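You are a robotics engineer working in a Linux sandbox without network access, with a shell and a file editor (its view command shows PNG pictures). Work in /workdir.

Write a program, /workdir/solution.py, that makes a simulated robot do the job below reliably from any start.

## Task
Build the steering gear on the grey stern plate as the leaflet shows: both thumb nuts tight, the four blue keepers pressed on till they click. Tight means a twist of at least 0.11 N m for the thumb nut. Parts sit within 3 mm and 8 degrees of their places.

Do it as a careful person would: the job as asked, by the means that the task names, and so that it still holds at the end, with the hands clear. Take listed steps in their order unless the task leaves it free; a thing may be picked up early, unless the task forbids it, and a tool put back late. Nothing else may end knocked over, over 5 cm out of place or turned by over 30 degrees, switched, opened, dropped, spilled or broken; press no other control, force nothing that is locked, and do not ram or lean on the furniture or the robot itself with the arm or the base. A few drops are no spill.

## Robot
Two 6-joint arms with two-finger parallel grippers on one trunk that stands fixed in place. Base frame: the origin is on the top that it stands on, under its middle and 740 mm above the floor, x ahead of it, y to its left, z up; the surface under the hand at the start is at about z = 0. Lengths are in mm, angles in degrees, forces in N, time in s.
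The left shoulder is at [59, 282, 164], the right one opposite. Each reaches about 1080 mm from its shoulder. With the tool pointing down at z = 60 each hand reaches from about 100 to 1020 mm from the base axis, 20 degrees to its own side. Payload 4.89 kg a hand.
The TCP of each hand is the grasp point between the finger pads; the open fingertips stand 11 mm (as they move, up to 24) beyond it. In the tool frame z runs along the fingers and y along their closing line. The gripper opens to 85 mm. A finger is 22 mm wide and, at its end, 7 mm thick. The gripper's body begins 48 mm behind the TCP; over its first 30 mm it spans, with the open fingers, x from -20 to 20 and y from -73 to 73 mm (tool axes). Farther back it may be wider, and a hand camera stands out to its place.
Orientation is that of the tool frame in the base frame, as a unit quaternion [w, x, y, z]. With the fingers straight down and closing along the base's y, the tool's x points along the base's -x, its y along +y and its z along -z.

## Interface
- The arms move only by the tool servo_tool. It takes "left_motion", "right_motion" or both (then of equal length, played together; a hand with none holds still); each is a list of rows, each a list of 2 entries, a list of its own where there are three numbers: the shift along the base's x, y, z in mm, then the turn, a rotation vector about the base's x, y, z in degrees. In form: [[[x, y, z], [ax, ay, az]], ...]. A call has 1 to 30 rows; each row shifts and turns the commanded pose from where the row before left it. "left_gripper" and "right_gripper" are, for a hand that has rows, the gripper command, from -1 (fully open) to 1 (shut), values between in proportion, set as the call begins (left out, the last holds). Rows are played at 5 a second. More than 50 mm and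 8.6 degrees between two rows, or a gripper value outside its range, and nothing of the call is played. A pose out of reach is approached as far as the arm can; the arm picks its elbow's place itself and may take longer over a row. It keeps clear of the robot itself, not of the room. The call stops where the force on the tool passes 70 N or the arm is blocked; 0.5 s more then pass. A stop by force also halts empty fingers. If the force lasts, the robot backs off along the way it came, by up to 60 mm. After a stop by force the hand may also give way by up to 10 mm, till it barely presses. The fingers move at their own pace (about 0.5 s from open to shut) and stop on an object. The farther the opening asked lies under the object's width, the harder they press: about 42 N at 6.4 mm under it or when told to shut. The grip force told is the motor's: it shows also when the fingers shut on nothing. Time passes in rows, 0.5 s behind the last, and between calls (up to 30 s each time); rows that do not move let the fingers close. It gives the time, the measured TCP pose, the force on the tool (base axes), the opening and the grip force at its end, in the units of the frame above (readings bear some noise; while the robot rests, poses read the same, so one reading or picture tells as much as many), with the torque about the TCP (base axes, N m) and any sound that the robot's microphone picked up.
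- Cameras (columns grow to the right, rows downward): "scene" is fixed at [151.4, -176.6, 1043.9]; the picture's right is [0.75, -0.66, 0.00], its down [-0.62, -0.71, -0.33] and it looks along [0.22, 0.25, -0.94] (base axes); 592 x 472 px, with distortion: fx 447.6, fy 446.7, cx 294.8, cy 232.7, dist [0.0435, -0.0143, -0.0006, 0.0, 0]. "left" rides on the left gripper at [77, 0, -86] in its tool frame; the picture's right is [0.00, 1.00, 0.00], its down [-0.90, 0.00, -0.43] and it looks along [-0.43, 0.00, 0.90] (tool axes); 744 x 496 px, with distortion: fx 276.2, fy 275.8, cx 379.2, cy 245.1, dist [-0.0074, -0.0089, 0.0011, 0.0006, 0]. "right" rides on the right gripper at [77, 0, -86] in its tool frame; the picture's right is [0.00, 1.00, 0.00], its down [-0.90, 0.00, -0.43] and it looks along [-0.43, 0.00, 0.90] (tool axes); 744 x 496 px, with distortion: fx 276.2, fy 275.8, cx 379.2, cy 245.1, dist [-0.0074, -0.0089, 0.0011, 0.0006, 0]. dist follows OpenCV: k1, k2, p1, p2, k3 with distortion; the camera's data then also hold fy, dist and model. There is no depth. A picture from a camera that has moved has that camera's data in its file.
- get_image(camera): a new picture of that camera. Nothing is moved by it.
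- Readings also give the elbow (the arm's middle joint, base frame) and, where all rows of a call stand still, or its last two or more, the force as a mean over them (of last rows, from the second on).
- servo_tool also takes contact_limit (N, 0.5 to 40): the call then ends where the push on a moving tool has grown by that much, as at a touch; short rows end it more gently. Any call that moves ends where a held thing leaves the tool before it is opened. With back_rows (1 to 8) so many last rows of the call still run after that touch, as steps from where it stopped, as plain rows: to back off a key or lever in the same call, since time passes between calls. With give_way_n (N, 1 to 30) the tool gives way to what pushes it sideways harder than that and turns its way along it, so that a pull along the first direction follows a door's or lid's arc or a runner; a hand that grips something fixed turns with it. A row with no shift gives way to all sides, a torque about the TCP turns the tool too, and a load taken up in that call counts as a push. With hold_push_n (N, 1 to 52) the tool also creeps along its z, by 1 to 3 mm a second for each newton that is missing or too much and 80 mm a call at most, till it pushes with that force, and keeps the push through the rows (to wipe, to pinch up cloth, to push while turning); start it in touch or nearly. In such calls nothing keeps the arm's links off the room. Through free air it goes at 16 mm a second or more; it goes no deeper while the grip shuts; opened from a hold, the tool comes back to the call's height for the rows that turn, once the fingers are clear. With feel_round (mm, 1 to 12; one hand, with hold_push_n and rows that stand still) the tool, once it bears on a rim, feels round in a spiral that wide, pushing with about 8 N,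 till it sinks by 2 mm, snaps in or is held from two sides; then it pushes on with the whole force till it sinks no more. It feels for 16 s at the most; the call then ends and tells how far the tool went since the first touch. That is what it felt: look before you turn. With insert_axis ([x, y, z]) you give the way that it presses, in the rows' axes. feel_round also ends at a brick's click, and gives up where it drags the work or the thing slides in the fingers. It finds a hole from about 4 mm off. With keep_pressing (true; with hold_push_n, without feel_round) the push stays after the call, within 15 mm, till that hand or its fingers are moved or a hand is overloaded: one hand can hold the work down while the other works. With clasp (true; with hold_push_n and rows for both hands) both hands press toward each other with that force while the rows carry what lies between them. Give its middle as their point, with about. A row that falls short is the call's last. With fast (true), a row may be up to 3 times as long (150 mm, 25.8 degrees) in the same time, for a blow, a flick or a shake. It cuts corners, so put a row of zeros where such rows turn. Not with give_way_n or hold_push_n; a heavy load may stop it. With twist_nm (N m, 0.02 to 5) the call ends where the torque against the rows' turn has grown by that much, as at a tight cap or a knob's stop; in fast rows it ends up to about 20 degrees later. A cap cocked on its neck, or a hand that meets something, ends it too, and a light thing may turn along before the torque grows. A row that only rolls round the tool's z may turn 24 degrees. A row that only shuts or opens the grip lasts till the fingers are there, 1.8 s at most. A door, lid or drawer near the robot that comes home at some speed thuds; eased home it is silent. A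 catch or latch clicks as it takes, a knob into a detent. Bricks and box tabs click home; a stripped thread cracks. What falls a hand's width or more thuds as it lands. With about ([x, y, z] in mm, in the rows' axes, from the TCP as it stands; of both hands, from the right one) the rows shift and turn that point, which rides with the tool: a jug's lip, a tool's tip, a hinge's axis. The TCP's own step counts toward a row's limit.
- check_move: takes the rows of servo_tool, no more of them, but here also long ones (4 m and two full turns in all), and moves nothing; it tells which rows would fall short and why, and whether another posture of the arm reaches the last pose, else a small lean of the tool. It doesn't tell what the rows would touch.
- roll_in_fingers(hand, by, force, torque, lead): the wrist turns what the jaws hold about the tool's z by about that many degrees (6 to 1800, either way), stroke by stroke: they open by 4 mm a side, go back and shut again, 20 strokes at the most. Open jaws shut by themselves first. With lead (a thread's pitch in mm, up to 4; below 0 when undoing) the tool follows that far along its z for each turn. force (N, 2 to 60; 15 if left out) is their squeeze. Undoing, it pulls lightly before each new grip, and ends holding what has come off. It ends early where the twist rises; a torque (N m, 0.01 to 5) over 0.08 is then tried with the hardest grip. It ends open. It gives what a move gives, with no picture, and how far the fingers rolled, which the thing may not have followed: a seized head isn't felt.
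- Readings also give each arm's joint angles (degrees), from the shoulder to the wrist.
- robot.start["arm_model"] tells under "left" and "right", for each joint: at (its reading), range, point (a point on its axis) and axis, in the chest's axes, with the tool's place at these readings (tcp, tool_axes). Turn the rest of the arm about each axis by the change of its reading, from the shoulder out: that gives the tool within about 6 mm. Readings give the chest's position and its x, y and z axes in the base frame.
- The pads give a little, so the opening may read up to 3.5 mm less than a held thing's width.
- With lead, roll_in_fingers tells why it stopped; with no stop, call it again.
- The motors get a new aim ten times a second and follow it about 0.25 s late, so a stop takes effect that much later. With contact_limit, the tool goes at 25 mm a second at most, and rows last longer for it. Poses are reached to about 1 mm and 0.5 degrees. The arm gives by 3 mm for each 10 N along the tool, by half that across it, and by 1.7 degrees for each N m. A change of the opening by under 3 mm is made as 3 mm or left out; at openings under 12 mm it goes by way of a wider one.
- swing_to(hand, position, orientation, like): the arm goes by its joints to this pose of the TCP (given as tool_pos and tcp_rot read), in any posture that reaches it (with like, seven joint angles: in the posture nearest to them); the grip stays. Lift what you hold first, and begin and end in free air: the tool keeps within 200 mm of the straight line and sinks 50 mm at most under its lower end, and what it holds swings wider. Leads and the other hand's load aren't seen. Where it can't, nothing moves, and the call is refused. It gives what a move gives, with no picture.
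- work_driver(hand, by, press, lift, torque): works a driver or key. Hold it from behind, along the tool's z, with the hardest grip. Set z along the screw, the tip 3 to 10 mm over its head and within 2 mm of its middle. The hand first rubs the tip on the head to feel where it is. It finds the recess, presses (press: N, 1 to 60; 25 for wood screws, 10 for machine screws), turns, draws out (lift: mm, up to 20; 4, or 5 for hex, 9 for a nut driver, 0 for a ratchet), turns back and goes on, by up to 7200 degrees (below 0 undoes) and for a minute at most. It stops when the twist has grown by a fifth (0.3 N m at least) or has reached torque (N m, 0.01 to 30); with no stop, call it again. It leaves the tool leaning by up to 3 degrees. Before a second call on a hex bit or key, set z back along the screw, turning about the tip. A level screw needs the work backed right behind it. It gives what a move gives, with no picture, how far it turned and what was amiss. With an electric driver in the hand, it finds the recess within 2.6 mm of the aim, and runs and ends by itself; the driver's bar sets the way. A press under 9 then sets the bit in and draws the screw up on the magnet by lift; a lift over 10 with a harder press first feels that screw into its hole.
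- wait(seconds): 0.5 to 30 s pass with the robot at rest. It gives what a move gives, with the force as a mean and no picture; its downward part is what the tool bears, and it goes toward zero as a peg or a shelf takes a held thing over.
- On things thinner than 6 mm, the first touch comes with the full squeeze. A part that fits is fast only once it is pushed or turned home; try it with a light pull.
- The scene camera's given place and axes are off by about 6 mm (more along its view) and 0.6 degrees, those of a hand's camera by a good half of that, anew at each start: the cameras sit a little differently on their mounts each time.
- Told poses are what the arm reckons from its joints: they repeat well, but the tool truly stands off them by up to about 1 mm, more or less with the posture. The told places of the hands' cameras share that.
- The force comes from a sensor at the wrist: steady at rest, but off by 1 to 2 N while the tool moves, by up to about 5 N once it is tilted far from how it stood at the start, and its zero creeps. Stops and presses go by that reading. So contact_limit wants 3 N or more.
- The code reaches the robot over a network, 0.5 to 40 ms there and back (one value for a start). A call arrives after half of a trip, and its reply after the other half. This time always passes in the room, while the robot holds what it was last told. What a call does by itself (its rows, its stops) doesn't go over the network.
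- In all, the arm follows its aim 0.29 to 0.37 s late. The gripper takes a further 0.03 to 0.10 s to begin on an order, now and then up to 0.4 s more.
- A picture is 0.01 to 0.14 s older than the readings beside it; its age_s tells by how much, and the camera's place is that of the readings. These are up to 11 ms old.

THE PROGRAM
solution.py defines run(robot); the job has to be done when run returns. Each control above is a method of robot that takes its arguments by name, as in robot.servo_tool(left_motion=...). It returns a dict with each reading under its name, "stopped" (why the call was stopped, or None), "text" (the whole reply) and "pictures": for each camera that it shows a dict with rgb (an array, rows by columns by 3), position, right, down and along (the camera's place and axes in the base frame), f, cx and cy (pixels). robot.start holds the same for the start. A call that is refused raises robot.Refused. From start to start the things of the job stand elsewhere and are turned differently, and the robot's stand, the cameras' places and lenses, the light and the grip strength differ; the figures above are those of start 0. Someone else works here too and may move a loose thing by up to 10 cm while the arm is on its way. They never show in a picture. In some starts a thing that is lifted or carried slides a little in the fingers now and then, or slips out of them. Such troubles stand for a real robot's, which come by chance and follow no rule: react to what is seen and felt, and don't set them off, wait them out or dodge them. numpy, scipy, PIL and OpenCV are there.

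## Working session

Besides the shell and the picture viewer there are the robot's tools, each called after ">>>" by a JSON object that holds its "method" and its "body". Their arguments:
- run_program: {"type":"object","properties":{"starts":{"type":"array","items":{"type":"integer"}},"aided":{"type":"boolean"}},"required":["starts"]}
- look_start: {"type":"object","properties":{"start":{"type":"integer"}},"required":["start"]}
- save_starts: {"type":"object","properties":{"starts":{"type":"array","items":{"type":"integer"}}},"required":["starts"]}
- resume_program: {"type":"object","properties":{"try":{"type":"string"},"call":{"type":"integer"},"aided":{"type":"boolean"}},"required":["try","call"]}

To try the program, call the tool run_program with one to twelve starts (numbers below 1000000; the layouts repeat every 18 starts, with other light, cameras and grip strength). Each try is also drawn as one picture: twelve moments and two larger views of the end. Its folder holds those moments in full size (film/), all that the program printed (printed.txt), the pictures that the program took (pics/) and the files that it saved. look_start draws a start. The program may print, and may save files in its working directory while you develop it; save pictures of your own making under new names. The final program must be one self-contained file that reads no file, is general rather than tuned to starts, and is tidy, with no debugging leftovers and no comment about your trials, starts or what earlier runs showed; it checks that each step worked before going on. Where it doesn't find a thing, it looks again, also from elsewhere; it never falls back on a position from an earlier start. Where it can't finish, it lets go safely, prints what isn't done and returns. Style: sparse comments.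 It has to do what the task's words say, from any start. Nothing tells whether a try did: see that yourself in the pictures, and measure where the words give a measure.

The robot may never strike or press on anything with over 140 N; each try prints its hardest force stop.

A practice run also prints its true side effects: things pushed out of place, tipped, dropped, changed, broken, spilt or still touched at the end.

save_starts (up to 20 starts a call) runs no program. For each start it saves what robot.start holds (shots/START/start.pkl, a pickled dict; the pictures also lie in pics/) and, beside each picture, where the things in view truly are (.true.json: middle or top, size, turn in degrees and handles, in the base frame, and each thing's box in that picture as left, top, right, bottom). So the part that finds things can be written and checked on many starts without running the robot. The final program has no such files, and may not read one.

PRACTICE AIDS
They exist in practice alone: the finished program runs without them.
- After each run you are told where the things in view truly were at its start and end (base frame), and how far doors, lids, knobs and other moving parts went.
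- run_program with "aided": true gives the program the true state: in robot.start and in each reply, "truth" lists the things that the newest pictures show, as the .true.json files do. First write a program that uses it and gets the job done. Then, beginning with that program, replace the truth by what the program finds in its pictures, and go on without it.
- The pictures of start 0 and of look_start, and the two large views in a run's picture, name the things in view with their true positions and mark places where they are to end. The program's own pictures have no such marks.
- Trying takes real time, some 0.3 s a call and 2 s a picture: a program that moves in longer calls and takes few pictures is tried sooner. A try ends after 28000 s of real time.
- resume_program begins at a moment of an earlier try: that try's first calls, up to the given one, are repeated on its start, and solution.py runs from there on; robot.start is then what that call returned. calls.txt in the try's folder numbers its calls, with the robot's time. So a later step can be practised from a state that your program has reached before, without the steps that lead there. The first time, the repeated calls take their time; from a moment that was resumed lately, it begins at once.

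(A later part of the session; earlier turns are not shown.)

```bash
cd /workdir; cat src/j_hands.py src/k_build.py
```

```text
# ---------------------------------------------------------------- picking up and laying down

class Hands(Planner):
    """Picks parts up, lays them down and watches them in the fingers."""

    def confirm(self, view, part):
        """Raises Trouble where the view shows that the part, or a loose one near it, has been moved."""
        moved = [body for body in self.things(*self.fixtures, *self.fitted)
                 if np.linalg.norm(body.middle - part.middle) < 110 + body.shape.radius
                 and not self.shown(body, [view], 0.5 if body is part else 0.38)]
        for body in moved:
            self.lose(body)
        if moved:
            raise Trouble(f"the {moved[0].name} isn't where it was")

    def take(self, part, plan):
        """Shuts the fingers on a part."""
        arm = plan.arm
        arm.grip(plan.opening)
        try:
            self.make_way(arm, [backed(part.pose @ plan.tool, back) for back in (90, 0)], 30)
            self.travel(arm, backed(part.pose @ plan.tool, 90))
        except Trouble:
            self.spurned.append((arm, part.pose @ plan.tool))
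            raise
        views = []
        for back in (90, 32):
            arm.glide(backed(part.pose @ plan.tool, back), step=25)
            views.append(self.look(arm))
            self.confirm(views[-1], part)
            fit(part.views + views, [(part, spreads(1.5, 1.5, 0.5, 0.7, 0.7, 3))], others=self.things(part), reach=4)
        fit(views[-1:], [(part, spreads(0.5, 0.5, 0.1, 0.1, 0.1, 0.5))], others=self.things(part), reach=3, cameras=False)
        tool = part.pose @ plan.tool
        arm.glide(backed(tool, 27), step=8)
        early = arm.feel(23 * tool.R[:, 2], 4, 4) or arm.feel(4 * tool.R[:, 2], 1, 3)
        if early:
            arm.move(backed(arm.aim, 0.6))
            if np.linalg.norm(arm.at.p - tool.p) > 2.8:
                arm.move(backed(tool, 40), step=10)
                self.spurned.append((arm, tool))
                if part not in self.fitted:
                    self.lose(part)
                raise Trouble(f"the fingers met something on the way to the {part.name}")
        arm.grip(0)
        arm.held, arm.width, arm.taken = part, plan.width, part.pose
        arm.grasp = plan.tool.inv().shifted(arm.at.local(tool.p) * (1, 0, 1))

    def pick(self, part, plan):
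        arm = plan.arm
        self.take(part, plan)
        arm.glide(arm.aim.shifted(Z * 6), step=2)
        arm.glide(arm.aim.shifted(Z * 30), step=10)
        if not arm.holds():
            raise Trouble(f"the {part.name} isn't in the fingers")

    def release(self, arm):
        """Opens the fingers and draws the hand back."""
        arm.held = None
        arm.grip(arm.width + 2 * PLAY)
        arm.move(backed(arm.aim, 12), step=4)
        arm.move(backed(arm.aim, 23), step=12)

    def lay_down(self, arm, goal):
        part = arm.held
        tool = goal @ arm.grasp.inv()
        self.travel(arm, tool.shifted(Z * 25))
        if not arm.feel(-Z * 17, 4, 4) and arm.feel(-Z * 14, 1, 3):
            arm.move(arm.aim.shifted(Z * 0.3))
        self.release(arm)
        self.lose(part)

    def set_aside(self, arm):
        """Lays what the arm holds on a free spot, the way up that it was found."""
        part, self.costs = arm.held, {}
        goals = [resting(part.shape, turn @ arm.taken.R, spot).shifted(Z * 3)
                 for spot in self.free_spots(part) for turn in ROUNDABOUT[::3]]
        tools = [goal @ arm.grasp.inv() for goal in goals]
        costs = [self.strain(arm, tool) + min(5, self.cramp(tool.shifted(Z * 3), arm.width, self.things())) for tool in tools]
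        self.spurned.append((arm, tools[np.argmin(costs)]))
        self.lay_down(arm, goals[np.argmin(costs)])

    def withdraw(self, arm):
        """Lifts a hand out of wherever it is; a part that is caught there, or has left the fingers, is given up."""
        arm.rest()
        arm.aim, arm.booked, part = arm.at, [], arm.held
        rise = np.clip(160 - arm.aim.p[2], 0, 70)
        if part:
            caught = part in self.fitted or not arm.holds() or arm.move(arm.aim.shifted(Z * rise), step=5, contact_limit=8)
            if caught or not arm.holds():
                self.release(arm)
                if part not in self.fitted:
                    self.lose(part)
        elif rise:
            arm.move(backed(arm.aim, 30), step=8, contact_limit=15)
        if not arm.held:
            arm.move(arm.aim.shifted(Z * np.clip(160 - arm.aim.p[2], 0, 70)), step=10, contact_limit=15)

    def recover(self):
        """After trouble: lifts the hands and lays down what they hold."""
        for _ in range(4):
            for arm in self.arms:
                self.withdraw(arm)
            try:
                for arm in self.arms:
                    if arm.held:
                        self.set_aside(arm)
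                return
            except Trouble as trouble:
                print(trouble)
        for arm in self.arms:
            if arm.held:
                arm.move(arm.aim.shifted(-Z * arm.held.points[:, 2].min()), step=4, contact_limit=4)
                self.lose(arm.held)
                self.release(arm)

    def post_watcher(self, arm, target, marks, tools):
        """Takes the other arm to where its camera sees the marks round a target, clear of these poses of this arm."""
        watcher = self.other(arm)
        hand = gripper_at(tools[0], arm.gap)
        sight = unit(tools[0](CAMERA.p) - target)
        choices = []
        for azimuth, slant in itertools.product(range(0, 360, 15), (45, 58, 68)):
            way = rot(Z, azimuth) @ rot(Y, slant) @ Z
            seen = in_sight(target + 180 * way, marks, hand + self.things(*self.fitted), np.zeros((0, 4))).mean()
            merit = seen + 0.6 * np.linalg.norm(np.cross(way, sight)[:2]) + 0.5 * abs(np.cross(way, sight)[2])
            choices += [(merit - distance / 250, viewpoint(target, azimuth, slant, distance, roll, squint))
                        for distance in (150, 185, 230) for roll in range(0, 360, 45) for squint in (2, 25)]
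        watcher.grip(20)
        arm.booked = [q for q in (arm.joints(tool, strict=False) for tool in tools) if q is not None]
        here, ranked = self.now(watcher), []
        for merit, pose in choices:
            q = watcher.joints(pose)
            if q is not None:
                ranked.append((merit - np.abs(q - here).sum() / 2500 - 0.1 * ((q[4] - 90) / 70) ** 2, q, pose))
        ranked.sort(key=lambda choice: -choice[0])
        tries = 0
        for i in range(0, len(ranked), 40):
            batch = ranked[i:i + 40]
            for (_, _, pose), room in zip(batch, self.room(watcher, [q for _, q, _ in batch])):
                if room > 12 and tries < 6:
                    tries += 1
                    try:
                        self.travel(watcher, pose, shoo=False)
                        arm.booked = []
                        return
                    except Trouble:
                        break
        raise Trouble("the other hand finds no place to watch from")

    def measure(self, part, supports, spread, reach):
        """Fits a part and what it goes on to a picture from each hand; tells how well it shows."""
        views = [self.look(arm) for arm in self.arms]
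        for body in (part, *supports):
            body.views = views
        holders = [arm for arm in self.arms if arm.held is part]
        self.fit_together(views, part, supports, spread, reach, holders[0].at if holders else Pose(part.middle, rot(X, 90)))
        for arm in holders:
            arm.grasp = arm.at.inv() @ part.pose
        return agreement(views, part, self.things(), slack=1.0)[0]

    def fit_together(self, views, part, supports, spread, reach, frame):
        """While the part shows poorly, it is also tried shifted along the frame's axes and turned about its y."""
        def merit(body):
            scores = np.array([agreement([view], body, things, slack=1.0) for view in views])
            weights = np.minimum(scores[:, 1], 50)
            return scores[:, 0] @ weights / max(weights.sum(), 60)

        things, start = self.things(part), part.pose
        loose = [(part, spread)] + [(body, spreads(0.6, 0.6, 0.3, 1, 1, 1 + 4 * (body.name in SWINGING))) for body in supports]
        fit(views, loose, [self.plate], self.things(part, self.plate, *supports), reach)
        for _ in range(3):
            score = merit(part)
            if score > 0.85:
                return
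            poses = [start] + [pose.shifted(4 * way) for pose in (start, part.pose) for way in np.vstack([frame.R.T, -frame.R.T])]
            poses += [part.pose.turned(rot(frame.R[:, 1], turn), frame.p) for turn in (-10, 10)]
            rivals = [Body(part.shape, pose) for pose in poses]
            for rival in rivals:
                fit(views, [(rival, spread / 4)], others=things, reach=4, cameras=False)
            best = max(rivals, key=merit)
            if merit(best) < score + 0.03:
                return
            start = part.pose = best.pose
            fit(views, loose, [self.plate], self.things(part, self.plate, *supports), 3)


# ---------------------------------------------------------------- fitting the parts

TAPS = [rot(Z, yaw) @ X * radius for radius, count in ((0, 1), (0.5, 5), (1.1, 8)) for yaw in np.arange(count) * 360 / count]
LINK_DIP = 5.0


class Seat:
    """A place for a part: on the plate, or so far from the pins, shafts or holes of the parts that it goes on.

    The part starts to go in at entry above it, with the tool leaning by steepest at most, and is pushed home with push.
    """

    def __init__(self, kind, at, entry, steepest, push, yaws=(0,), on=()):
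        self.kind, self.at, self.entry, self.steepest, self.push, self.yaws = kind, at, entry, steepest, push, yaws
        self.on, self.part, self.fast = on, None, False

    def supports(self):
        return [seat.part for seat, _ in self.on]

    def pins(self):
        return np.array([seat.part.pose(point) for seat, point in self.on])

    def pose(self, plate):
        ahead = np.subtract(*self.pins()) if self.kind in LINKS else plate.R[:, 0]
        return Pose(self.pins().mean(0) + self.at if self.on else plate(self.at), rot(Z, heading(ahead)))


def leaflet_seats():
    """The seats in the leaflet's order."""
    servo = Seat("servo", (-100, 40, 12), 15.5, 22, 8)
    nuts = [Seat("nut", (*at, 52), 12, 12, 3, ALL_ROUND) for at in STUDS]
    bushes = [Seat("bush", (*at, 35.6), 18, 12, 12, ALL_ROUND) for at in TUBES]
    red, green = [Seat(kind, 0 * Z, 32.5, 65, 5, on=[(bush, (0, 0, 28.3))]) for kind, bush in zip(TILLERS, bushes)]
    horn = Seat("horn", -12 * Z, 12, 12, 12, on=[(servo, (0, -14, 64))])
    pins = [(red, (-40, 0, PIN_TOP)), (green, (-40, 0, PIN_TOP)), (green, (-70, 0, PIN_TOP)), (horn, (30, 0, PIN_TOP))]
    links = [Seat(kind, -14.5 * Z, 14.5, 12, 4, (0, 180), ends) for kind, ends in zip(LINKS, (pins[:2], pins[2:]))]
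    keepers = [Seat("keeper", -9 * Z, 9, 12, 3, ALL_ROUND, [pin]) for pin in pins]
    return [servo, *nuts, *bushes, red, green, horn, *links, *keepers]


class Fitter(Hands):
    """Brings parts to their seats."""

    def aim_for(self, seat, near):
        """The seat's pose, turned as near to a pose as the part's symmetry allows."""
        goal = seat.pose(self.plate.pose)
        if seat.kind in ROUND:
            return Pose(goal.p, between(near.R[:, 2], Z) @ near.R)
        return min((goal.turned(rot(Z, yaw)) for yaw in seat.yaws), key=lambda pose: pose.gap_to(near)[1])

    def height(self, seat, part):
        return part.pose.p[2] - seat.pose(self.plate.pose).p[2]

    def sits(self, seat, part):
        """Whether a part is in its seat; it may still have to be swung round, screwed down or pressed on."""
        goal = self.aim_for(seat, squared(part).pose)
        askew = angle(part.pose.R[:, 2], Z) if seat.kind in SWINGING else goal.gap_to(part.pose)[1]
        highest = {"nut": 8, "keeper": 4.5}.get(seat.kind, 2.3)
        return np.hypot(*(part.pose.p - goal.p)[:2]) < 2.5 and askew < 9 and -3 < self.height(seat, part) < highest

    def fetch(self, seat):
        """Takes a part for a seat in a grasp that serves there, by way of the mat if it has to."""
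        for _ in range(4):
            goal = seat.pose(self.plate.pose)
            parts = [squared(part) for part in self.things(*self.fitted) if part.name == seat.kind]
            if not parts:
                raise Trouble(f"no {seat.kind} is in sight")

            def onward(body):
                return self.plan(body, goal, seat.yaws, seat.steepest, self.things(part))

            plans = []
            for part in parts:
                self.costs = {}
                plans.append((onward(part), part))
            plan, part = max(plans, key=lambda pair: pair[0].score if pair[0] else -np.inf)
            if plan:
                self.pick(part, plan)
                return plan
            for part in parts:
                self.costs = {}
                plan = self.plan_stopover(part, onward)
                if plan:
                    break
            else:
                raise Trouble(f"the {seat.kind} can't be gripped where it lies")
            self.pick(part, plan)
            self.lay_down(plan.arm, plan.goal)
            self.search(seat.kind)
        raise Trouble(f"the {seat.kind} doesn't come to lie well")

    def carry(self, seat, plan):
        """Takes the held part high over its seat, and the other hand to where it can watch."""
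        arm, tool = plan.arm, plan.goal @ plan.arm.grasp.inv()
        high = 60 if seat.kind == "servo" else seat.entry + 14
        tools = [tool.shifted(Z * high), tool, backed(tool, 40), tool.shifted(Z * (high + 15))]
        self.make_way(arm, tools, 30)
        self.travel(arm, tools[0])
        marks = np.vstack([plan.goal.shifted(Z * rise)(arm.held.shape.points[::25]) for rise in (seat.entry, high)])
        self.post_watcher(arm, marks.mean(0), marks, tools)

    def line_up(self, arm, seat):
        """Brings the held part to just above its seat, by what both cameras show."""
        part = arm.held
        score = self.measure(part, seat.supports(), spreads_in(arm.at.R, 2.5, 0.8, 2.5, 3, 6, 3), 8)
        for _ in range(4):
            if score < 0.55 or not arm.holds() or angle(part.pose.R[:, 2], Z) > 25:
                raise Trouble(f"the {part.name} doesn't sit well in the fingers")
            tool = self.aim_for(seat, part.pose).shifted(Z * (seat.entry + 3)) @ arm.grasp.inv()
            arm.glide(Pose(np.r_[tool.p[:2], max(tool.p[2], arm.aim.p[2])], tool.R), tool, step=8, turn=3)
            score = self.measure(part, seat.supports(), spreads_in(arm.at.R, 1, 1, 1, 1.5, 3, 1.5), 4)
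            off, askew = part.pose.gap_to(self.aim_for(seat, part.pose).shifted(Z * (seat.entry + 3)))
            if off < 1.5 and askew < 1.5:
                return

    def tap_in(self, arm, place, tip=(0, 0, 0), lift=1.0):
        """Taps round about till the held part's tip goes in; place(shift) is its pose with the tip so far off the rim."""
        part, rim = arm.held, place(0 * Z)(tip)[2]
        for offset in TAPS:
            arm.steer([place(offset + 1.5 * Z + shift * (1, 1, lift)) @ arm.grasp.inv() for shift in arm.zigzag()])
            arm.feel(-Z * 5.5, 0.7, 5)
            if part.pose(tip)[2] < rim - 2.5:
                return True
            arm.move(arm.aim.shifted(Z * 2.5))
        return False

    def hook_on(self, arm, seat):
        """Puts a link's first eye on its pin, swings that tiller till the second eye is over its own, and lowers it."""
        part, tiller = arm.held, seat.supports()[0]
        level = self.aim_for(seat, part.pose)
        first, second = seat.pins()
        eye = X * (part.shape.high[0] - 7) * np.sign(level.local(first)[0])
        turns = np.arange(-20, 20, 0.02)
        spoke = (first - tiller.pose.p) * (1, 1, 0)
        arc = first + np.outer(np.cos(np.radians(turns)) - 1, spoke) + np.outer(np.sin(np.radians(turns)), np.cross(Z, spoke))

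        def spanning(a, b):
            R = between(level.R @ eye, a - b) @ level.R
            return Pose(a - R @ eye, R)

        def swung(target, dip):
            return np.abs(np.linalg.norm(arc - Z * dip - target * (1, 1, 0) - Z * second[2], axis=1) - 2 * abs(eye[0])).argmin()

        def over_second(shift):
            return spanning(arc[swung(second + shift, LINK_DIP)] + Z * (shift[2] - LINK_DIP), second + shift)

        if not (self.tap_in(arm, spanning(first, second + Z * LINK_DIP).shifted, eye)
                and self.tap_in(arm, over_second, -eye, lift=0)):
            return False
        best = swung(second, 0)
        for body in self.fitted:
            if body is tiller or body.name in TILLERS and seat.kind == "drag link":
                body.pose = body.pose.turned(rot(Z, turns[best]))
            elif body.name == "tie bar":
                body.pose = body.pose.shifted((arc[best] - first) * 4 / 7)
        arm.move(arm.aim.turned(between(part.pose.R @ eye, first - second), part.pose(-eye * 0.6)), step=1, turn=1)
        return True

    def insert(self, arm, seat):
        part = arm.held
        for _ in range(2):
            self.line_up(arm, seat)
            above = arm.aim.shifted(Z * 6)
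            rim = self.aim_for(seat, part.pose).shifted(Z * seat.entry)
            if self.hook_on(arm, seat) if seat.kind in LINKS else self.tap_in(arm, rim.shifted):
                break
            arm.glide(arm.aim.shifted(Z * (above.p[2] - arm.aim.p[2])), step=3)
        else:
            raise Trouble(f"the {part.name} doesn't go in")
        if seat.push > 3:
            for _ in range(5):
                arm.feel(-Z * max(0.5, self.height(seat, part) - 1), 1.5, 6)
                if self.height(seat, part) < 1.5:
                    break
        arm.feel(-Z * (np.clip(self.height(seat, part), 0, 8) + 1 + seat.push / 3), 0.7, seat.push)
        arm.move(arm.at)

    def fit_part(self, seat):
        self.search(seat.kind)
        part = next((part for part in self.things(*self.fitted) if part.name == seat.kind and self.sits(seat, part)), None)
        if not part:
            plan = self.fetch(seat)
            arm, part = plan.arm, plan.arm.held
            self.carry(seat, plan)
            self.insert(arm, seat)
            self.release(arm)
            score = self.measure(part, seat.supports(), spreads(0.8, 0.8, 3, 2, 2, 4), 6)
            if score < 0.55 or not self.sits(seat, part):
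                self.lose(part)
                raise Trouble(f"the {part.name} hasn't stayed in its seat")
        seat.part = part
        self.fitted.append(part)
```

```bash
cd /workdir; cat src/l_fasten.py; cat src/h_survey.py
```

```text
# ---------------------------------------------------------------- fastening, and the whole job

NUT_GRIP_LEVEL, NUT_LIGHT_GAP, NUT_OPEN_GAP = 67.2, 18.5, 31.0
RUN_TWIST, TIGHT_TWIST, PROOF_TWIST = 0.1, 0.25, 0.18
TOPS = {"red tiller": 18, "green tiller": 18, "horn": 14, "keeper": 13}


def prod(point, azimuth, lean):
    """The leaning tool pose whose shut fingertips touch a point with their lower edge."""
    R = rot(Z, azimuth) @ rot(Y, lean) @ upright(180)
    return Pose(point - R @ (11, 0, tip_reach(0)), R)


class Builder(Fitter):
    def __init__(self, robot):
        super().__init__(robot)
        self.seats, self.centred = leaflet_seats(), False

    def wrench(self, centre, nut):
        """The arm that can turn widest round a nut, its upright pose in mid turn, and half of the turn."""
        tools, things = [Pose(centre, upright(yaw)) for yaw in range(0, 360, 5)], self.things(nut)
        free = [finger_room(tool, 22, things) > 1.5 and hand_room(tool, 22, things) > 3 for tool in tools]
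        for half in (120, 90, 60, 50, 45, 40, 30, 20):
            options = []
            for arm, (i, tool) in itertools.product(self.arms, enumerate(tools)):
                q = arm.joints(tool)
                if q is not None and abs(q[5]) + half < 165 and np.roll(free, half // 5 - i)[:2 * half // 5 + 1].all():
                    options.append((self.strain(arm, tool), arm, tool))
            for strain, arm, tool in sorted(options, key=lambda option: option[0]):
                turns = [tool.turned(rot(Z, turn)) for turn in np.linspace(-half, half, 9)]
                if strain < np.inf and all(self.clear(arm, pose, hand=False, alone=True) for pose in turns):
                    self.make_way(arm, turns, 30)
                    return arm, tool, half
        raise Trouble("there is no room to turn the nut")

    def tighten(self, seat):
        """Runs a nut down in strokes with a light grip, tightens it with a hard one, and tries whether it holds."""
        nut = seat.part
        arm, tool, half = self.wrench(self.plate.pose((*seat.at[:2], NUT_GRIP_LEVEL + tip_reach(21))), nut)
        arm.grip(NUT_OPEN_GAP)
        self.travel(arm, tool.shifted(Z * 25))
        if arm.feel(-Z * 25, 4, 5):
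            self.spurned.append((arm, tool))
            raise Trouble("the fingers met something on the way to the nut")
        turned, stiff = 0, False
        while not seat.fast and turned < 4500:
            back = wrap(heading(arm.aim.R[:, 0]) - heading(tool.R[:, 0])) - half
            arm.roll(back, 23.5, NUT_OPEN_GAP, np.clip(tool.p - arm.aim.p, -3, 3))
            if stiff:
                stiff, stroke = arm.roll(min(2 * half - 10, 50), 2, 0, twist_nm=TIGHT_TWIST)
                if stiff:
                    arm.rest(1.0)
                    held, slip = arm.roll(8, 1, 0, twist_nm=PROOF_TWIST)
                    seat.fast = held and slip < 4
            else:
                stiff, stroke = arm.roll(2 * half, 23.5, NUT_LIGHT_GAP, -0.8 * Z, twist_nm=RUN_TWIST)
                stiff |= turned > 2600
                if arm.gap < 19:
                    arm.grip(0)
            turned += max(stroke, 30)
            if arm.gap < 17:
                self.unseat(seat)
                raise Trouble("the nut isn't on its stud")
        arm.grip(NUT_OPEN_GAP)
        arm.move(backed(arm.aim, 35), step=8)
        nut.pose = self.aim_for(seat, nut.pose)
        score = self.measure(nut, [], spreads(0.3, 0.3, 3, 0.5, 0.5, 4), 5)
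        if not seat.fast or score > 0.6 and self.height(seat, nut) > 3:
            seat.fast = False
            raise Trouble("the nut doesn't get tight on the servo")

    def stance(self, points, support, keeper):
        """The arm and pose to hold the support down at one point, and the other's pose to press the keeper at the next."""
        options = {}
        for arm, role in itertools.product(self.arms, (0, 1)):
            options[arm, role], things = [], self.things(self.seats[0].part, *(support, keeper)[:role + 1])
            for azimuth, lean in itertools.product(range(0, 360, 20), (15, 25, 35, 45, 55)):
                pose = prod(points[role], azimuth, lean)
                cost = self.strain(arm, pose) + (lean / 100) ** 2
                if cost < np.inf and min(leeway(body, things, 5) for body in gripper_at(pose.shifted(-Z * 3 * role), 0)) > 2:
                    balls = np.delete(arm.balls(arm.joints(pose), 0), LINK_BALLS + np.array([0, 1, 4, 5]), 0)
                    options[arm, role].append((cost, pose, balls))
        pairs = []
        for arm in self.arms:
            for (a, hold, own), (b, press, theirs) in itertools.product(options[arm, 0], options[self.other(arm), 1]):
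                room = (cdist(own[:, :3], theirs[:, :3]) - own[:, 3:] - theirs[:, 3]).min()
                apart = gripper_at(hold, 0)[0].clearance(gripper_at(press, 0)[0], 9) if room > 8 else 0
                if apart > 4:
                    pairs.append((a + b - min(room, 25) / 100 - min(apart, 9) / 40, (arm, hold, press)))
        if not pairs:
            raise Trouble("there is no room to press the keeper on")
        return min(pairs, key=lambda pair: pair[0])[1]

    def press_on(self, seat):
        """One hand holds the hub down, so that the arm stays level, while the other presses the keeper till it clicks."""
        keeper, (support,) = seat.part, seat.supports()
        away = unit((support.pose.p - keeper.pose.p) * (1, 1, 0))

        def points():
            return np.array([support.pose(Z * TOPS[support.name]) + 4.5 * away, keeper.pose(Z * TOPS["keeper"])])

        planned = points()
        holder, hold, press = self.stance(planned, support, keeper)
        presser = self.other(holder)
        self.spurned.append((presser, press))
        for arm in self.arms:
            arm.grip(0)
            arm.clicked = False
        self.make_way(holder, [backed(hold, 50), hold], 25)
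        self.travel(holder, backed(hold, 50))
        self.travel(presser, backed(press, 50), shoo=False)
        if self.measure(keeper, [support], spreads(1.5, 1.5, 1, 1, 1, 4), 6) < 0.55 or not self.sits(seat, keeper):
            raise Trouble("the keeper doesn't show on its pin")
        hold, press = [pose.shifted(shift + Z * rise) for pose, shift, rise in zip((hold, press), points() - planned, (3, 5))]
        holder.glide(backed(hold, 12), hold, step=10)
        presser.glide(backed(press, 12), press, step=10)
        holder.read(presser.rest())
        zeros = holder.force, presser.force
        if not holder.feel(-Z * 8, 0.7, 3):
            raise Trouble(f"the fingers don't meet the {support.name}")
        for push in (12, 32, 32):
            holder.bear(zeros[0], 2 * away - Z * push)
        for _ in range(16):
            load = presser.force - zeros[1]
            if load[2] > 22 or presser.at.p[2] < press.p[2] - 10:
                break
            presser.move(presser.aim.shifted(load * (1, 1, 0) / 8 - Z * 1.3), step=0.8)
            presser.rest()
            if presser.clicked:
                seat.fast = True
                break
        for arm, pose in ((presser, press), (holder, hold)):
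            arm.move(pose, step=1.5)
            arm.move(backed(pose, 45), step=15)
        seat.fast |= holder.clicked or presser.clicked
        score = self.measure(keeper, [support], spreads(1, 1, 1, 1, 1, 4), 4)
        if not seat.fast or score < 0.55:
            raise Trouble("the keeper hasn't clicked on")

    def straighten(self, seat, swing, sag):
        """Sets a tiller or the horn level and amidships by its hub, with all that is linked to it; tells whether it is."""
        part, (below, point) = seat.part, seat.on[0]
        goal = (below.pose(self.plate.pose) @ Pose(point)).shifted(seat.at)
        for attempt in range(4):
            swung = abs(wrap(heading(part.pose.R[:, 0]) - heading(goal.R[:, 0])))
            if swung < swing + attempt / 3 and angle(part.pose.R[:, 2], Z) < sag + attempt / 3:
                return True
            self.costs = {}
            plan = attempt < 3 and self.plan(part, goal, (0,), 12, self.things(part))
            if not plan:
                return False
            arm = plan.arm
            self.take(part, plan)
            turn = rotvec(goal.R @ part.pose.R.T)
            poses = [part.pose.turned(spin(turn * share)).shifted((goal.p + Z - part.pose.p) * share) for share in (0.25, 0.5, 0.75, 1)]
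            arm.move(*[pose @ arm.grasp.inv() for pose in poses], turn=2)
            arm.feel(-Z * 3, 0.7, 4)
            self.release(arm)
            fitted = set(self.fitted)
            self.review()
            if fitted != set(self.fitted):
                raise Trouble("the parts don't sit as they did")

    def centre(self):
        self.review()
        green = next(seat for seat in self.seats if seat.kind == "green tiller")
        if all(seat.part for seat in self.seats):
            self.centred = self.straighten(green, 1.0, 3.8)
        if not self.centred:
            raise Trouble("the gear doesn't stand amidships")

    def unseat(self, seat):
        """Gives up a seat's part, and what was fitted on it, to be looked for anew."""
        for other in self.seats:
            if other.part and any(below is seat for below, _ in other.on):
                self.unseat(other)
        self.lose(seat.part)
        seat.part, seat.fast, self.centred = None, False, False

    def review(self):
        """Looks which parts are in their seats, up to the first empty one, and how the linkage has swung."""
        def best(poses):
            near, spread = self.things(seat.part), ANYHOW if seat.on else SEATED
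            bodies = [refit(Body(SHAPES[seat.kind], pose, seat.kind), views, near, 5, spread) for pose in poses]
            scores = [agreement(views, body, near, slack=1.0) for body in bodies]
            scores = [score * min(1, count / 60) * self.sits(seat, body) for body, (score, count) in zip(bodies, scores)]
            return bodies[np.argmax(scores)], max(scores)

        views = self.look_round(self.plate.pose((-50, 0, 0)), 200, 55)
        fit(views, [], [self.plate], self.things(self.plate), reach=4)
        awaited = next((seat.kind for seat in self.seats if not seat.part), None)
        for seat in self.seats:
            if not seat.part and not (seat.kind == awaited and awaited in self.missing() and all(seat.supports())):
                continue
            pose = seat.part.pose if seat.part else seat.pose(self.plate.pose)
            poses = [pose] + [self.aim_for(seat, pose).shifted(Z * rise) for rise in (0, 4)]
            found, score = best(poses)
            if score < 0.75 and seat.kind in SWINGING:
                found, score = best(poses + [pose.turned(rot(Z, yaw)) for yaw in range(-180, 180, 5)])
            carrying = any(other.part and below is seat for other in self.seats for below, _ in other.on)
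            if not seat.part and score > 0.7:
                seat.part = found
                self.parts.append(found)
                self.fitted.append(found)
            if seat.part and score > 0.5:
                seat.part.pose, seat.part.views = found.pose, views
            elif seat.part and not (seat.fast or carrying):
                self.unseat(seat)

    def next_step(self):
        """What the leaflet asks for next, in words and as a call."""
        for seat in self.seats:
            if not seat.part:
                return f"fit the {seat.kind}", functools.partial(self.in_line, self.fit_part, seat)
            if seat.kind == "nut" and not seat.fast:
                return "tighten the nut", functools.partial(self.tighten, seat)
        for seat in self.seats:
            if seat.kind == "keeper" and not seat.fast:
                return "press the keeper on", functools.partial(self.in_line, self.press_on, seat)
        return None if self.centred else ("centre the linkage", self.centre)

    def in_line(self, action, seat):
        """Straightens what a seat's part goes on, where that has swung or sagged far, and then acts."""
        for below, _ in seat.on:
            if below.kind in SWINGING:
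                self.straighten(below, 6, 5.5)
        action(seat)

    def build(self):
        self.find_fixtures()
        self.search()
        self.work()

    def work(self):
        """Takes the steps in turn; after trouble it looks at how things stand, and goes on from there."""
        failures = collections.Counter()
        while step := self.next_step():
            words, call = step
            try:
                call()
                self.spurned = []
            except Trouble as trouble:
                print(f"Trouble while trying to {words}: {trouble}")
                progress = sum(bool(seat.part) + seat.fast for seat in self.seats)
                failures[progress] += 1
                if failures[progress] > 5 or failures.total() > 25:
                    return
                by_plate = min(self.plate.distance(np.array([arm.at.p * (1, 1, 0) for arm in self.arms]))) < 120
                self.recover()
                if by_plate:
                    self.review()

    def finish(self):
        """Takes the hands clear and tells what isn't done."""
        self.recover()
        undone = [f"a {seat.kind} isn't fitted" for seat in self.seats if not seat.part]
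        undone += [f"a {seat.kind} isn't fast" for seat in self.seats
                   if seat.part and seat.kind in ("nut", "keeper") and not seat.fast]
        undone += [] if self.centred else ["the linkage isn't centred"]
        print("Not done: " + "; ".join(undone) if undone else "The steering gear is built.")


def run(robot):
    builder = Builder(robot)
    try:
        builder.build()
    except Exception as trouble:
        print(f"Stopped: {trouble!r}")
    builder.finish()


# ---------------------------------------------------------------- the survey

LEVEL = spreads(20, 20, 20, 0.15, 0.15, 5)
ABOVE_ALL = 75.0


def outward(arm):
    return 1 if arm.side == "left" else -1


class Survey(Cell):
    """Finds the plate, the leaflet and the parts, and keeps the cameras true to the plate."""

    def __init__(self, robot):
        super().__init__(robot)
        self.fitted, self.last_seen, self.views = [], [], []
        self.turns = itertools.cycle((0, 70, -70, 35, -35))

    def find_fixtures(self):
        for arm in self.arms:
            arm.glide(arm.aim.shifted(Z * max(2.0, 330 - arm.aim.p[2])), gap=OPEN)
        overviews = []
        for attempt in range(3):
            for arm, (x, y, azimuth) in itertools.product(self.arms, ((420, 60, 180), (330, 30, 90))):
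                target = (x - 70 * attempt, (y + 90 * attempt) * outward(arm), 0)
                overviews += self.look_from((arm, viewpoint(target, (azimuth + turn) * outward(arm), 20, 440))
                                            for turn in (0, -25, 25, -50))
            self.plate = Body(PLATE, guess_plate(overviews), "plate")
            for arm in self.arms:
                arm.mount.error[:] = 0
            fit(overviews, [(self.plate, spreads(20, 20, 1, 0.1, 0.1, 5))], reach=14, mounts=True)
            if agreement(overviews, self.plate, slack=1.5)[0] > 0.4:
                break
        else:
            raise Trouble("the stern plate isn't in sight")
        frame = self.plate.pose
        face = Body(LEAFLET_FACE, guess_leaflet(overviews, frame))
        fit(overviews, [(face, spreads(8, 8, 0.5, 0.1, 0.1, 2))], reach=14, cameras=False)
        stands, rack = Body(STANDS, frame, "stands"), Body(RACK, frame, "rack")
        self.fixtures += [self.plate, stands, rack, Body(LEAFLET, face.pose, "leaflet")]
        self.zones += [block(*box, frame) for box in SURROUNDS]
        self.floor = ABOVE_ALL
        self.views = [view for arm in self.arms for view in self.calibrate(arm)]
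        stands.pose = rack.pose = self.plate.pose

    def calibrate(self, arm):
        """Finds from pictures of the plate how the arm's camera sits and how far its reckoning is off."""
        views = []
        for x, azimuth, slant, distance in ((-50, 40, 18, 250), (-50, 90, 45, 235), (-30, 130, 16, 215),
                                            (-60, 180, 42, 230), (-50, 225, 16, 240)):
            target = self.plate.pose((x, 0, 25))
            views += self.look_from((arm, viewpoint(target, (azimuth + turn) * outward(arm), slant, distance + back))
                                    for back in (0, 30, 70) for turn in (0, 20, -20))
        seen = Body(PLATE, self.plate.pose, "plate")
        for reach in (16, 4):
            fit(views, [(seen, LEVEL)], reach=reach, mounts=True)
        if len(views) < 3 or agreement(views, seen)[0] < 0.5:
            raise Trouble(f"the {arm.side} camera doesn't show the plate clearly")
        if arm is self.arms[0]:
            self.plate.pose = seen.pose.shifted(-Z * seen.pose((-50, 0, 0))[2])
        shift = self.plate.pose((-50, 0, 50)) - seen.pose((-50, 0, 50))
        arm.mount.bias += shift
        arm.aim, arm.at = arm.aim.shifted(shift), arm.at.shifted(shift)
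        arm.mount.grey = plate_grey(views, self.plate)
        return views

    def sweep(self, turn):
        """Pictures of the whole work place from above."""
        views = []
        for arm in self.arms:
            rows = (20, 200) if arm.side == "left" else (-160, -350)
            for x, y in [(x, rows[0]) for x in (-210, -30, 150)] + [(x, rows[1]) for x in (150, -30, -210)]:
                target = self.plate.pose((x, y, 0))
                azimuth = (60 if x > 0 else 100) * outward(arm) + turn
                views += self.look_from((hand, viewpoint(target, azimuth + swing, slant, distance))
                                        for hand in (arm, self.other(arm)) for slant, distance in ((14, 290), (28, 340))
                                        for swing in (0, 30, -30, 60, -60, 90, -90, 130, -130, 180))
        return views

    def look_round(self, point, distance, level=10.0):
        """Pictures of a spot from four sides."""
        target = np.r_[point[:2], level]
        arms = sorted(self.arms, key=lambda arm: -outward(arm) * point[1])
        views = []
        for azimuth in (45, 135, 225, 315):
            views += self.look_from((arm, viewpoint(target, azimuth * outward(arms[0]) + swing, slant, distance + back))
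                                    for slant, back in ((30, 0), (15, 30), (25, 100)) for arm in arms
                                    for swing in (0, 25, -25))
        return views

    def missing(self):
        counts = {kind: count - sum(part.name == kind for part in self.parts) for kind, count in KIT.items()}
        return {kind: count for kind, count in counts.items() if count}

    def shown(self, part, views, least):
        """False where the views show that a part is no longer about where it was."""
        trial, others = Body(part.shape, part.pose), self.things(part)
        fit(views, [(trial, spreads(1.2, 1.2, 0.5, 1.5, 1.5, 2))], others=others, reach=5, cameras=False)
        score, count = agreement(views, trial, others, slack=1.0)
        return count <= 40 or score > least

    def gather(self, views, low, high):
        """Takes note of the parts that have gone from between two corners, or surely show there; tells doubtful ones."""
        for part in self.things(*self.fixtures, *self.fitted):
            if (part.middle > low - 30)[:2].all() and (part.middle < high + 30)[:2].all():
                close = [view for view in views if view.scale(part.middle) > 0.7]
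                if not self.shown(part, best_views(close, part, self.things(part), 4), 0.45):
                    self.parts.remove(part)
        doubtful = []
        for part, sureness in find_parts(views, self.things(), self.missing(), np.r_[low[:2], 1.5], np.r_[high[:2], 92]):
            part.views = best_views(views, part, self.things(), 4)
            (self.parts if sureness > SURE else doubtful).append(part)
        return doubtful

    def search_near(self, point, reach, distance):
        if self.missing():
            return self.gather(self.look_round(point, distance), point - reach, point + reach)
        return []

    def search(self, kind=None):
        """Looks for lost parts where they were last seen, then all over till one of a kind, or else every one, is known."""
        while self.last_seen:
            for part in self.search_near(self.last_seen.pop(), 200, 260):
                self.search_near(part.middle, 70, 200)
        for _ in range(3):
            if not self.missing() or any(part.name == kind for part in self.things(*self.fitted)):
                return
            views, self.views = self.sweep(next(self.turns)) + self.views, []
            middle = self.plate.pose.p
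            for part in self.gather(views, np.maximum(middle - (400, 520, 0), (10, -600, 0)), middle + (330, 380, 0)):
                self.search_near(part.middle, 70, 200)

    def lose(self, part):
        if part in self.parts:
            self.parts.remove(part)
            self.last_seen.append(part.middle)
        if part in self.fitted:
            self.fitted.remove(part)
```

```bash
cd /workdir; cat src/e_arm.py src/f_cell.py
```

```text
# ---------------------------------------------------------------- arms

UPPER_ARM, FOREARM, WRIST_OFFSET, WRIST_LINK, TOOL_LENGTH = 425.0, 392.2, 133.3, 99.7, 242.0
CAMERA = Pose((77, 0, -86), np.array([[0, 1, 0], [-0.903, 0, -0.43], [-0.43, 0, 0.903]]).T)
STILL = [[0, 0, 0], [0, 0, 0]]
STIFFNESS = np.array([6.7, 6.7, 3.4])


def upright(yaw):
    return rot(Z, yaw) @ DOWN


def stepped(pose, row):
    return pose.turned(spin(np.radians(row[1]))).shifted(row[0])


class Arm:
    """One arm: its kinematics, its commanded and measured pose, and its plain moves."""

    def __init__(self, robot, side):
        self.robot, self.side = robot, side
        model = robot.start["arm_model"][side]
        self.base = np.add(model["point"][0], robot.start["chest position"])
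        self.limits = np.delete(np.array(model["range"], float), 2, 0) + (4, -4)
        self.limits[4] = (18, 162)
        self.mirror = np.diag([1.0, 1.0 if side == "left" else -1.0, 1.0])
        self.mount = Mount()
        self.held, self.grasp, self.width, self.taken, self.booked = None, None, 0.0, None, []
        self.clicked = False
        self.read(robot.start)
        self.aim = self.at
        self.opening = self.gap

    def read(self, reply):
        side = self.side
        w, x, y, z = reply[side + "_tcp_rot"]
        self.at = Pose(reply[side + "_tool_pos"] + self.mount.bias, Rotation.from_quat([x, y, z, w]).as_matrix())
        self.force = np.array(reply[side + "_force"], float)
        self.gap = float(reply[side + "_finger_gap"])
        self.clicked |= bool(re.search("heard.*(snap|click)", reply["text"]))
        if self.held:
            self.held.pose = self.at @ self.grasp
        return reply

    def joints(self, pose, strict=True):
        """Joint angles for a tool pose with the elbow up, or None; if strict, well inside their limits."""
        R = self.mirror @ pose.R @ self.mirror
        wrist = self.mirror @ (pose.p - self.base) - TOOL_LENGTH * R[:, 2]
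        out = np.hypot(*wrist[:2])
        if out < WRIST_OFFSET + (40 if strict else 20):
            return None
        q1 = -heading(wrist) - np.degrees(np.arcsin(WRIST_OFFSET / out))
        back = rot(Z, q1)
        wrist, R = back @ wrist, back @ R
        q5 = 90 + np.degrees(np.arcsin(np.clip(R[1, 2], -1, 1)))
        pitch = np.arctan2(-R[0, 2], -R[2, 2])
        x, z = wrist[0] - WRIST_LINK * np.cos(pitch), wrist[2] + WRIST_LINK * np.sin(pitch)
        bend = (x * x + z * z - UPPER_ARM ** 2 - FOREARM ** 2) / (2 * UPPER_ARM * FOREARM)
        if abs(bend) > (0.95 if strict else 0.99):
            return None
        q3 = np.arccos(bend)
        q2 = np.arctan2(x, z) - np.arctan2(FOREARM * np.sin(q3), UPPER_ARM + FOREARM * bend)
        q6 = heading((rot(X, 90 - q5) @ spin(-Y * pitch) @ R @ DOWN)[:, 0])
        q = np.array([wrap(q1), *np.degrees([q2, q3, q2 + q3 - pitch]), q5, q6])
        slack = -2.0 if strict else 3.5
        return q if ((q > self.limits[:, 0] - slack) & (q < self.limits[:, 1] + slack)).all() else None

    def forward(self, q):
        """The tool pose at joint angles, and balls (x, y, z, radius) that cover the arm's links."""
        a, b, pitch = np.radians([q[1], q[1] + q[2], q[1] + q[2] - q[3]])
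        elbow = UPPER_ARM * np.array([np.sin(a), 0, np.cos(a)])
        first = elbow + FOREARM * np.array([np.sin(b), 0, np.cos(b)])
        second = first - Y * WRIST_OFFSET
        link = np.array([np.cos(pitch), 0, -np.sin(pitch)])
        third = second + WRIST_LINK * link
        R = spin(Y * pitch) @ rot(X, q[4] - 90) @ rot(Z, q[5]) @ DOWN
        tool = R[:, 2]
        rods = ((-Z * 120, Z * 20, 64, 3), (-Y * 60, -Y * 150, 62, 2), (-Y * 138, elbow - Y * 138, 50, 8),
                (elbow - Y * 150, elbow, 62, 3), (elbow, first, 44, 8), (first + Y * 25, second, 44, 4),
                (second - 25 * link, third, 44, 3), (third - 25 * tool, third + 130 * tool, 42, 5))
        turn = self.mirror @ rot(Z, -q[0])
        balls = np.vstack([np.c_[np.linspace(start, end, count) @ turn.T + self.base, np.full(count, radius)]
                           for start, end, radius, count in rods])
        return Pose(turn @ (third + TOOL_LENGTH * tool) + self.base, turn @ R @ self.mirror), balls

    def rows(self, poses, step=45.0, turn=8.3):
        """Rows through the poses, in tenths of a millimetre and of a degree."""
        rows, last = [], self.aim
        for pose in poses:
            distance, swing = last.gap_to(pose)
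            for left in range(int(max(1, np.ceil(distance / step - 0.1), np.ceil(swing / turn - 0.01))), 0, -1):
                row = np.round([(pose.p - last.p) / left, np.degrees(rotvec(pose.R @ last.R.T)) / left], 1)
                last = stepped(last, row)
                rows.append(row.tolist())
        return rows

    def allowed(self, poses):
        """Whether the robot itself would let the tool pass through these poses."""
        poses = [poses[i] for i in np.unique(np.linspace(0, len(poses) - 1, 26).round().astype(int))]
        try:
            reply = self.robot.check_move(**{self.side + "_motion": self.rows(poses, 2000, 160)})
        except self.robot.Refused:
            return False
        return "fall short" not in reply["text"]

    def play(self, rows, gap=None, **options):
        """Plays rows, keeping track of the commanded pose; tells why they were stopped, if they were."""
        if gap is not None:
            self.opening = gap
            options[self.side + "_gripper"] = float(np.clip(1 - gap / 42.6, -1, 1))
        for i in range(0, len(rows), 30):
            part = rows[i:i + 30]
            stopped = self.read(self.robot.servo_tool(**{self.side + "_motion": part}, **options))["stopped"]
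            if stopped:
                line = np.sum([row[0] for row in part], axis=0)
                rest = self.at.p - self.aim.p
                if "row's line" in stopped and line.any() and np.linalg.norm(np.cross(rest, unit(line))) < 2:
                    turning = np.any([row[1] for row in part]) and self.aim.gap_to(self.at)[1] > 0.5
                    self.aim = Pose(self.aim.p + unit(line) * (rest @ unit(line)), self.at.R if turning else self.aim.R)
                else:
                    self.aim = self.at
                return stopped
            self.aim = functools.reduce(stepped, part, self.aim)
        return None

    def move(self, *poses, step=45.0, turn=8.3, gap=None, **options):
        return self.play(self.rows(poses, step, turn), gap, **options)

    def glide(self, *poses, **options):
        """A move through free air that has to arrive."""
        stopped = self.move(*poses, **options)
        off, askew = self.aim.gap_to(self.at)
        if not stopped and (off > 1.5 or askew > 1):
            self.rest()
            off, askew = self.aim.gap_to(self.at)
        if stopped or off > 3 or askew > 2:
            self.aim = self.at
            raise Trouble(f"the {self.side} arm didn't arrive: {stopped}")
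        blend = spin(0.25 * rotvec(self.at.R @ self.aim.R.T))
        self.aim = self.aim.turned(blend).shifted(0.25 * (self.at.p - self.aim.p))

    def follow(self, route):
        """Glides along a route; where it meets something, it goes back a little the way it came."""
        route = [self.aim, *route]
        try:
            self.glide(*route[1:])
        except Trouble as trouble:
            if "left the tool" not in str(trouble):
                reached = np.argmin([sum(pose.gap_to(self.at)) for pose in route])
                self.move(*(route[:reached][::-1][:3] or route[:1]), step=15, turn=3)
            raise

    def rest(self, seconds=0.5):
        return self.read(self.robot.wait(seconds=seconds))

    def grip(self, gap):
        self.play([STILL], gap)

    def holds(self):
        return max(1.0, self.width - 5) < self.gap < self.width + 2.5

    def zigzag(self):
        """Shifts that come down on a place from side to side, which keeps the joints from sticking short of it."""
        across = unit(np.cross(Z, self.aim.p - self.base))
        return [side * across + up * Z for side, up in ((2, 6), (-1.5, 4.5), (1, 3), (-0.6, 1.5), (0, 0))]

    def steer(self, poses):
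        """Goes through the poses, and once more if the last was missed."""
        self.glide(*poses, step=8, turn=3)
        error = (poses[-1].p - self.at.p) * (1, 1, 0)
        if np.linalg.norm(error) > 0.25:
            self.glide(*[pose.shifted(0.6 * error) for pose in poses], step=8, turn=3)

    def roll(self, degrees, pace, gap, shift=(0, 0, 0), **options):
        """Sets the fingers, then turns the upright tool clockwise; tells whether a twist stopped it, and how far it got."""
        first, start = np.clip(degrees, -min(pace, 8), min(pace, 8)), self.aim
        count = int(np.ceil(abs(degrees - first) / pace))
        rows = [STILL, [np.round(shift, 1).tolist(), [0, 0, round(-first, 1)]]]
        rows += [[[0, 0, 0], [0, 0, round((first - degrees) / count, 1)]] for _ in range(count)]
        stopped = self.play(rows, gap, **options) or ""
        if stopped and not re.search("torque grew|left the tool", stopped):
            raise Trouble(f"the {self.side} arm was stopped: {stopped}")
        return "torque grew" in stopped, degrees / 2 + wrap(heading(start.R[:, 0]) - heading(self.at.R[:, 0]) - degrees / 2)

    def feel(self, shift, step, limit):
        """Moves straight on till the push has grown by limit; tells whether it has."""
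        stopped = self.move(self.aim.shifted(shift), step=step, contact_limit=limit)
        if stopped and "as much as was asked" not in stopped:
            raise Trouble(f"the {self.side} arm was stopped: {stopped}")
        return bool(stopped)

    def bear(self, zero, push):
        """Shifts the aim so that the tool, which touches something, pushes with about this force."""
        R = self.aim.R
        self.move(self.aim.shifted(R @ ((push + self.force - zero) @ R / STIFFNESS)), step=2)

    def bodies(self):
        return gripper_at(self.at, self.gap)

    def balls(self, q, gap=None):
        """Balls that cover the arm's links, its hand and what that holds."""
        pose, links = self.forward(q)
        h = (self.opening if gap is None else gap) / 2
        tip = tip_reach(2 * h)
        hand = [(0, side * y, z, r) for side in (1, -1)
                for y, z, r in ((h + 4, tip - 7, 15), (h + 9, tip - 29, 17), (h + 15, tip - 55, 25), (42, -80, 32))]
        hand += [(0, 0, -66, 29), (80, 0, -105, 29), (50, 0, -113, 23), (-43, 0, -101, 30)]
        if self.held:
            hand += [(*self.grasp(ball[:3]), ball[3]) for ball in self.held.shape.balls]
        hand = np.array(hand)
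        return np.vstack([links, np.c_[pose(hand[:, :3]), hand[:, 3]]])


# ---------------------------------------------------------------- moving about

OPEN = 85.2
LINK_BALLS = 36


def block(x0, x1, y0, y1, top, frame=Pose()):
    return Body(Shape([(x0, x1, y0, y1, 0, top)], step=100), frame, "zone")


def viewpoint(target, azimuth, slant, distance, roll=0.0, squint=14.0):
    """The tool pose whose camera sees a target from a compass direction, slant off the vertical."""
    frame = rot(Z, azimuth - 180) @ rot(Y, -slant)
    R = frame @ rot(Z, roll) @ rot(Y, squint) @ DOWN
    return Pose(np.asarray(target) + distance * frame[:, 2] - R @ CAMERA.p, R)


def backed(pose, distance):
    return pose.shifted(-distance * pose.R[:, 2])


class Cell:
    """Both arms, what stands round them, and moves that keep clear of it."""

    def __init__(self, robot):
        self.arms = [Arm(robot, side) for side in SIDES]
        self.fixtures, self.parts = [Body(TRUNK, Pose(), "trunk")], []
        mast = Body(Shape([], [(0, 0, 35, -100, 1000)], step=20), Pose((0, 0, 110), rot(Y, -18.5)), "zone")
        self.zones = [mast, block(-400, 260, -300, 300, 300, Pose((0, 0, 850)))]
        self.floor = 285.0
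        self.random = np.random.default_rng(0)

    def other(self, arm):
        return self.arms[arm is self.arms[0]]

    def things(self, *but):
        """All that is known to stand on the table."""
        held = [arm.held for arm in self.arms]
        return [body for body in self.fixtures + self.parts if body not in but and body not in held]

    def now(self, arm):
        q = arm.joints(arm.aim, strict=False)
        if q is None:
            raise Trouble(f"the {arm.side} arm stands at the end of its reach")
        return q

    def room(self, arm, joints, gap=None, hand=True, alone=False, low=False):
        """The arm's least clearance at each set of joint angles.

        Without hand, the fingers may be near things; if alone, the other arm is left out; if low, the floor is.
        """
        balls = np.array([arm.balls(q, gap) for q in joints])
        own = np.linalg.norm(balls[:, :13, None, :3] - balls[:, None, LINK_BALLS - 5:, :3], axis=3)
        own = (own - balls[:, :13, None, 3] - balls[:, None, LINK_BALLS - 5:, 3]).min((1, 2))
        balls = balls[:, 3:]
        centres, radii = balls[..., :3].reshape(-1, 3), balls[..., 3]
        room = balls[..., 2].copy()
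        room[:, LINK_BALLS - 3:] -= 0 if low else self.floor
        for body in self.things():
            room = np.minimum(room, body.distance(centres, 110).reshape(room.shape))
        if not hand:
            room[:, LINK_BALLS - 3:] = np.inf
        for body in self.zones:
            room = np.minimum(room, body.distance(centres, 110).reshape(room.shape))
        other = self.other(arm)
        theirs = np.vstack([other.balls(q) for q in [self.now(other)] + other.booked])[:3 if alone else None]
        room = np.minimum(room, (cdist(centres, theirs[:, :3]) - theirs[:, 3]).min(1).reshape(room.shape))
        return np.minimum((room - radii).min(1), own)

    def clear(self, arm, pose, margin=8.0, **options):
        q = arm.joints(pose)
        return q is not None and self.room(arm, [q], **options)[0] > margin

    def ascent(self, arm, pose, level, least=-np.inf):
        """Poses that rise from a pose to a level, never with less room than least: straight up, or else drifting aside."""
        height = max(level - pose.p[2], 0)
        rises = np.linspace(0, height, int(np.ceil(height / 25)) + 1)
        drifts = [(begin, rot(Z, yaw) @ X) for begin in (50, 20) if begin < height for yaw in range(0, 360, 45)]
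        for begin, drift in [(height, X)] + drifts:
            poses = [pose.shifted(Z * rise + 1.3 * drift * max(0, rise - begin)) for rise in rises]
            joints = [arm.joints(pose, strict=False) for pose in poses]
            if all(q is not None for q in joints):
                room = self.room(arm, joints, hand=False)
                aside = [q for q, rise in zip(joints, rises) if rise > begin]
                if room.min() > np.clip(room[0] - 1, least, 6) and (not aside or self.room(arm, aside, low=True).min() > 9):
                    return poses
        return None

    def routes(self, arm, goal):
        """Ways to a pose, shortest first: up, across by the joints, down."""
        def across(*stops):
            joints = np.vstack([np.linspace(a, b, 2 + int(np.abs((b - a) / (3, 3, 3, 5, 6, 8)).max()))[1:]
                                for a, b in zip(stops, stops[1:])])
            if min(self.room(arm, joints[::4]).min(), self.room(arm, stops).min()) > 9 < self.room(arm, joints).min():
                return [arm.forward(q)[0] for q in joints]

        ends = []
        for level in (0, 70, 105, 140, 180, 230, 320, 400):
            up = self.ascent(arm, arm.aim, level)
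            down = up and self.ascent(arm, goal, level, least=0)
            if down and (len(up) + len(down) > 2 or not level):
                ends.append((up[1:], arm.joints(up[-1], strict=False), arm.joints(down[-1], strict=False), down[-2::-1]))
                middle = across(*ends[-1][1:3])
                if middle:
                    yield up[1:] + middle + down[-2::-1]
        ends = [end for end in ends if self.room(arm, end[1:3]).min() > 9]
        for attempt in range(150 if ends else 0):
            up, a, b, down = ends[self.random.integers(len(ends))]
            vias = [a + (b - a) * share + self.random.normal((0, -12, -12, -10, 0, 0), (25, 20, 20, 25, 15, 20))
                    for share in np.sort(self.random.random(1 + attempt % 2))]
            middle = across(a, *np.clip(vias, *arm.limits.T), b)
            if middle:
                yield up + middle + down

    def travel(self, arm, goal, shoo=True):
        """Takes the tool to a pose; the other arm makes way if it has to."""
        if max(arm.aim.gap_to(goal)) < 0.01:
            return
        for route in itertools.islice(self.routes(arm, goal), 6):
            if arm.allowed(route):
                return arm.follow(thinned(arm.aim, route))
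        if not shoo:
            raise Trouble(f"the {arm.side} arm finds no way")
        self.make_way(arm, [goal])
        self.travel(arm, goal, shoo=False)

    def make_way(self, arm, poses, wanted=60.0):
        """Parks the other arm well away from where this one is and from these poses of it."""
        other = self.other(arm)
        joints = [q for q in (arm.joints(pose, strict=False) for pose in poses) if q is not None]
        joints += [q + (self.now(arm) - q) * share for q in joints[:1] for share in (0.25, 0.5, 0.75, 1)]
        swept = np.vstack([arm.balls(q)[3:] for q in joints])

        def apart(q):
            balls = other.balls(q)[3:]
            return (cdist(balls[:, :3], swept[:, :3]) - balls[:, 3:] - swept[:, 3]).min()

        here = self.now(other)
        places = [np.array([q1, q2, q3, q2 + q3 + lift, 90, here[5] * 0.5]) for q1 in range(-160, 101, 20)
                  for q2, q3, lift in ((-10, 100, 0), (-35, 115, 30), (-10, 70, 60), (-40, 80, 70))]
        places = [q for q, room in zip(places, self.room(other, places, alone=True)) if room > 30]
        merit = [min(apart(q), wanted) - 0.05 * np.abs(q - here)[:4].sum() for q in places]
        for i in np.argsort(merit)[::-1][:8]:
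            if merit[i] <= min(apart(here), wanted):
                return
            try:
                return self.travel(other, other.forward(places[i])[0], shoo=False)
            except Trouble:
                continue

    def look(self, arm):
        """A picture from the arm's camera, taken at rest."""
        other = self.other(arm)
        other.read(arm.rest())
        picture = arm.robot.get_image(camera=arm.side)["pictures"][arm.side]
        balls = np.vstack([arm.forward(self.now(arm))[1][:LINK_BALLS - 12], other.forward(self.now(other))[1]])
        return View(picture, arm.mount, arm.bodies()[:2] + other.bodies(), balls)

    def look_from(self, choices, shoo=True):
        """A list with a picture from the first of these (arm, pose) that can be reached, if any can."""
        tries = 0
        for arm, pose in choices:
            if tries < 4 and self.clear(arm, pose, 10, alone=shoo):
                tries += 1
                try:
                    self.travel(arm, pose, shoo)
                except Trouble:
                    continue
                return [self.look(arm)]
        return []


def thinned(start, route):
    """The route with only as many poses as the rows need."""
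    kept, skipped = [start], []
    for pose, after in zip(route, route[1:]):
        skipped.append(pose.p)
        distance, turn = kept[-1].gap_to(after)
        line = unit(after.p - kept[-1].p + 1e-9)
        if distance > 47 or turn > 8.2 or np.linalg.norm(np.cross(skipped - kept[-1].p, line), axis=1).max() > 1:
            kept.append(pose)
            skipped = []
    return kept[1:] + route[-1:]
```

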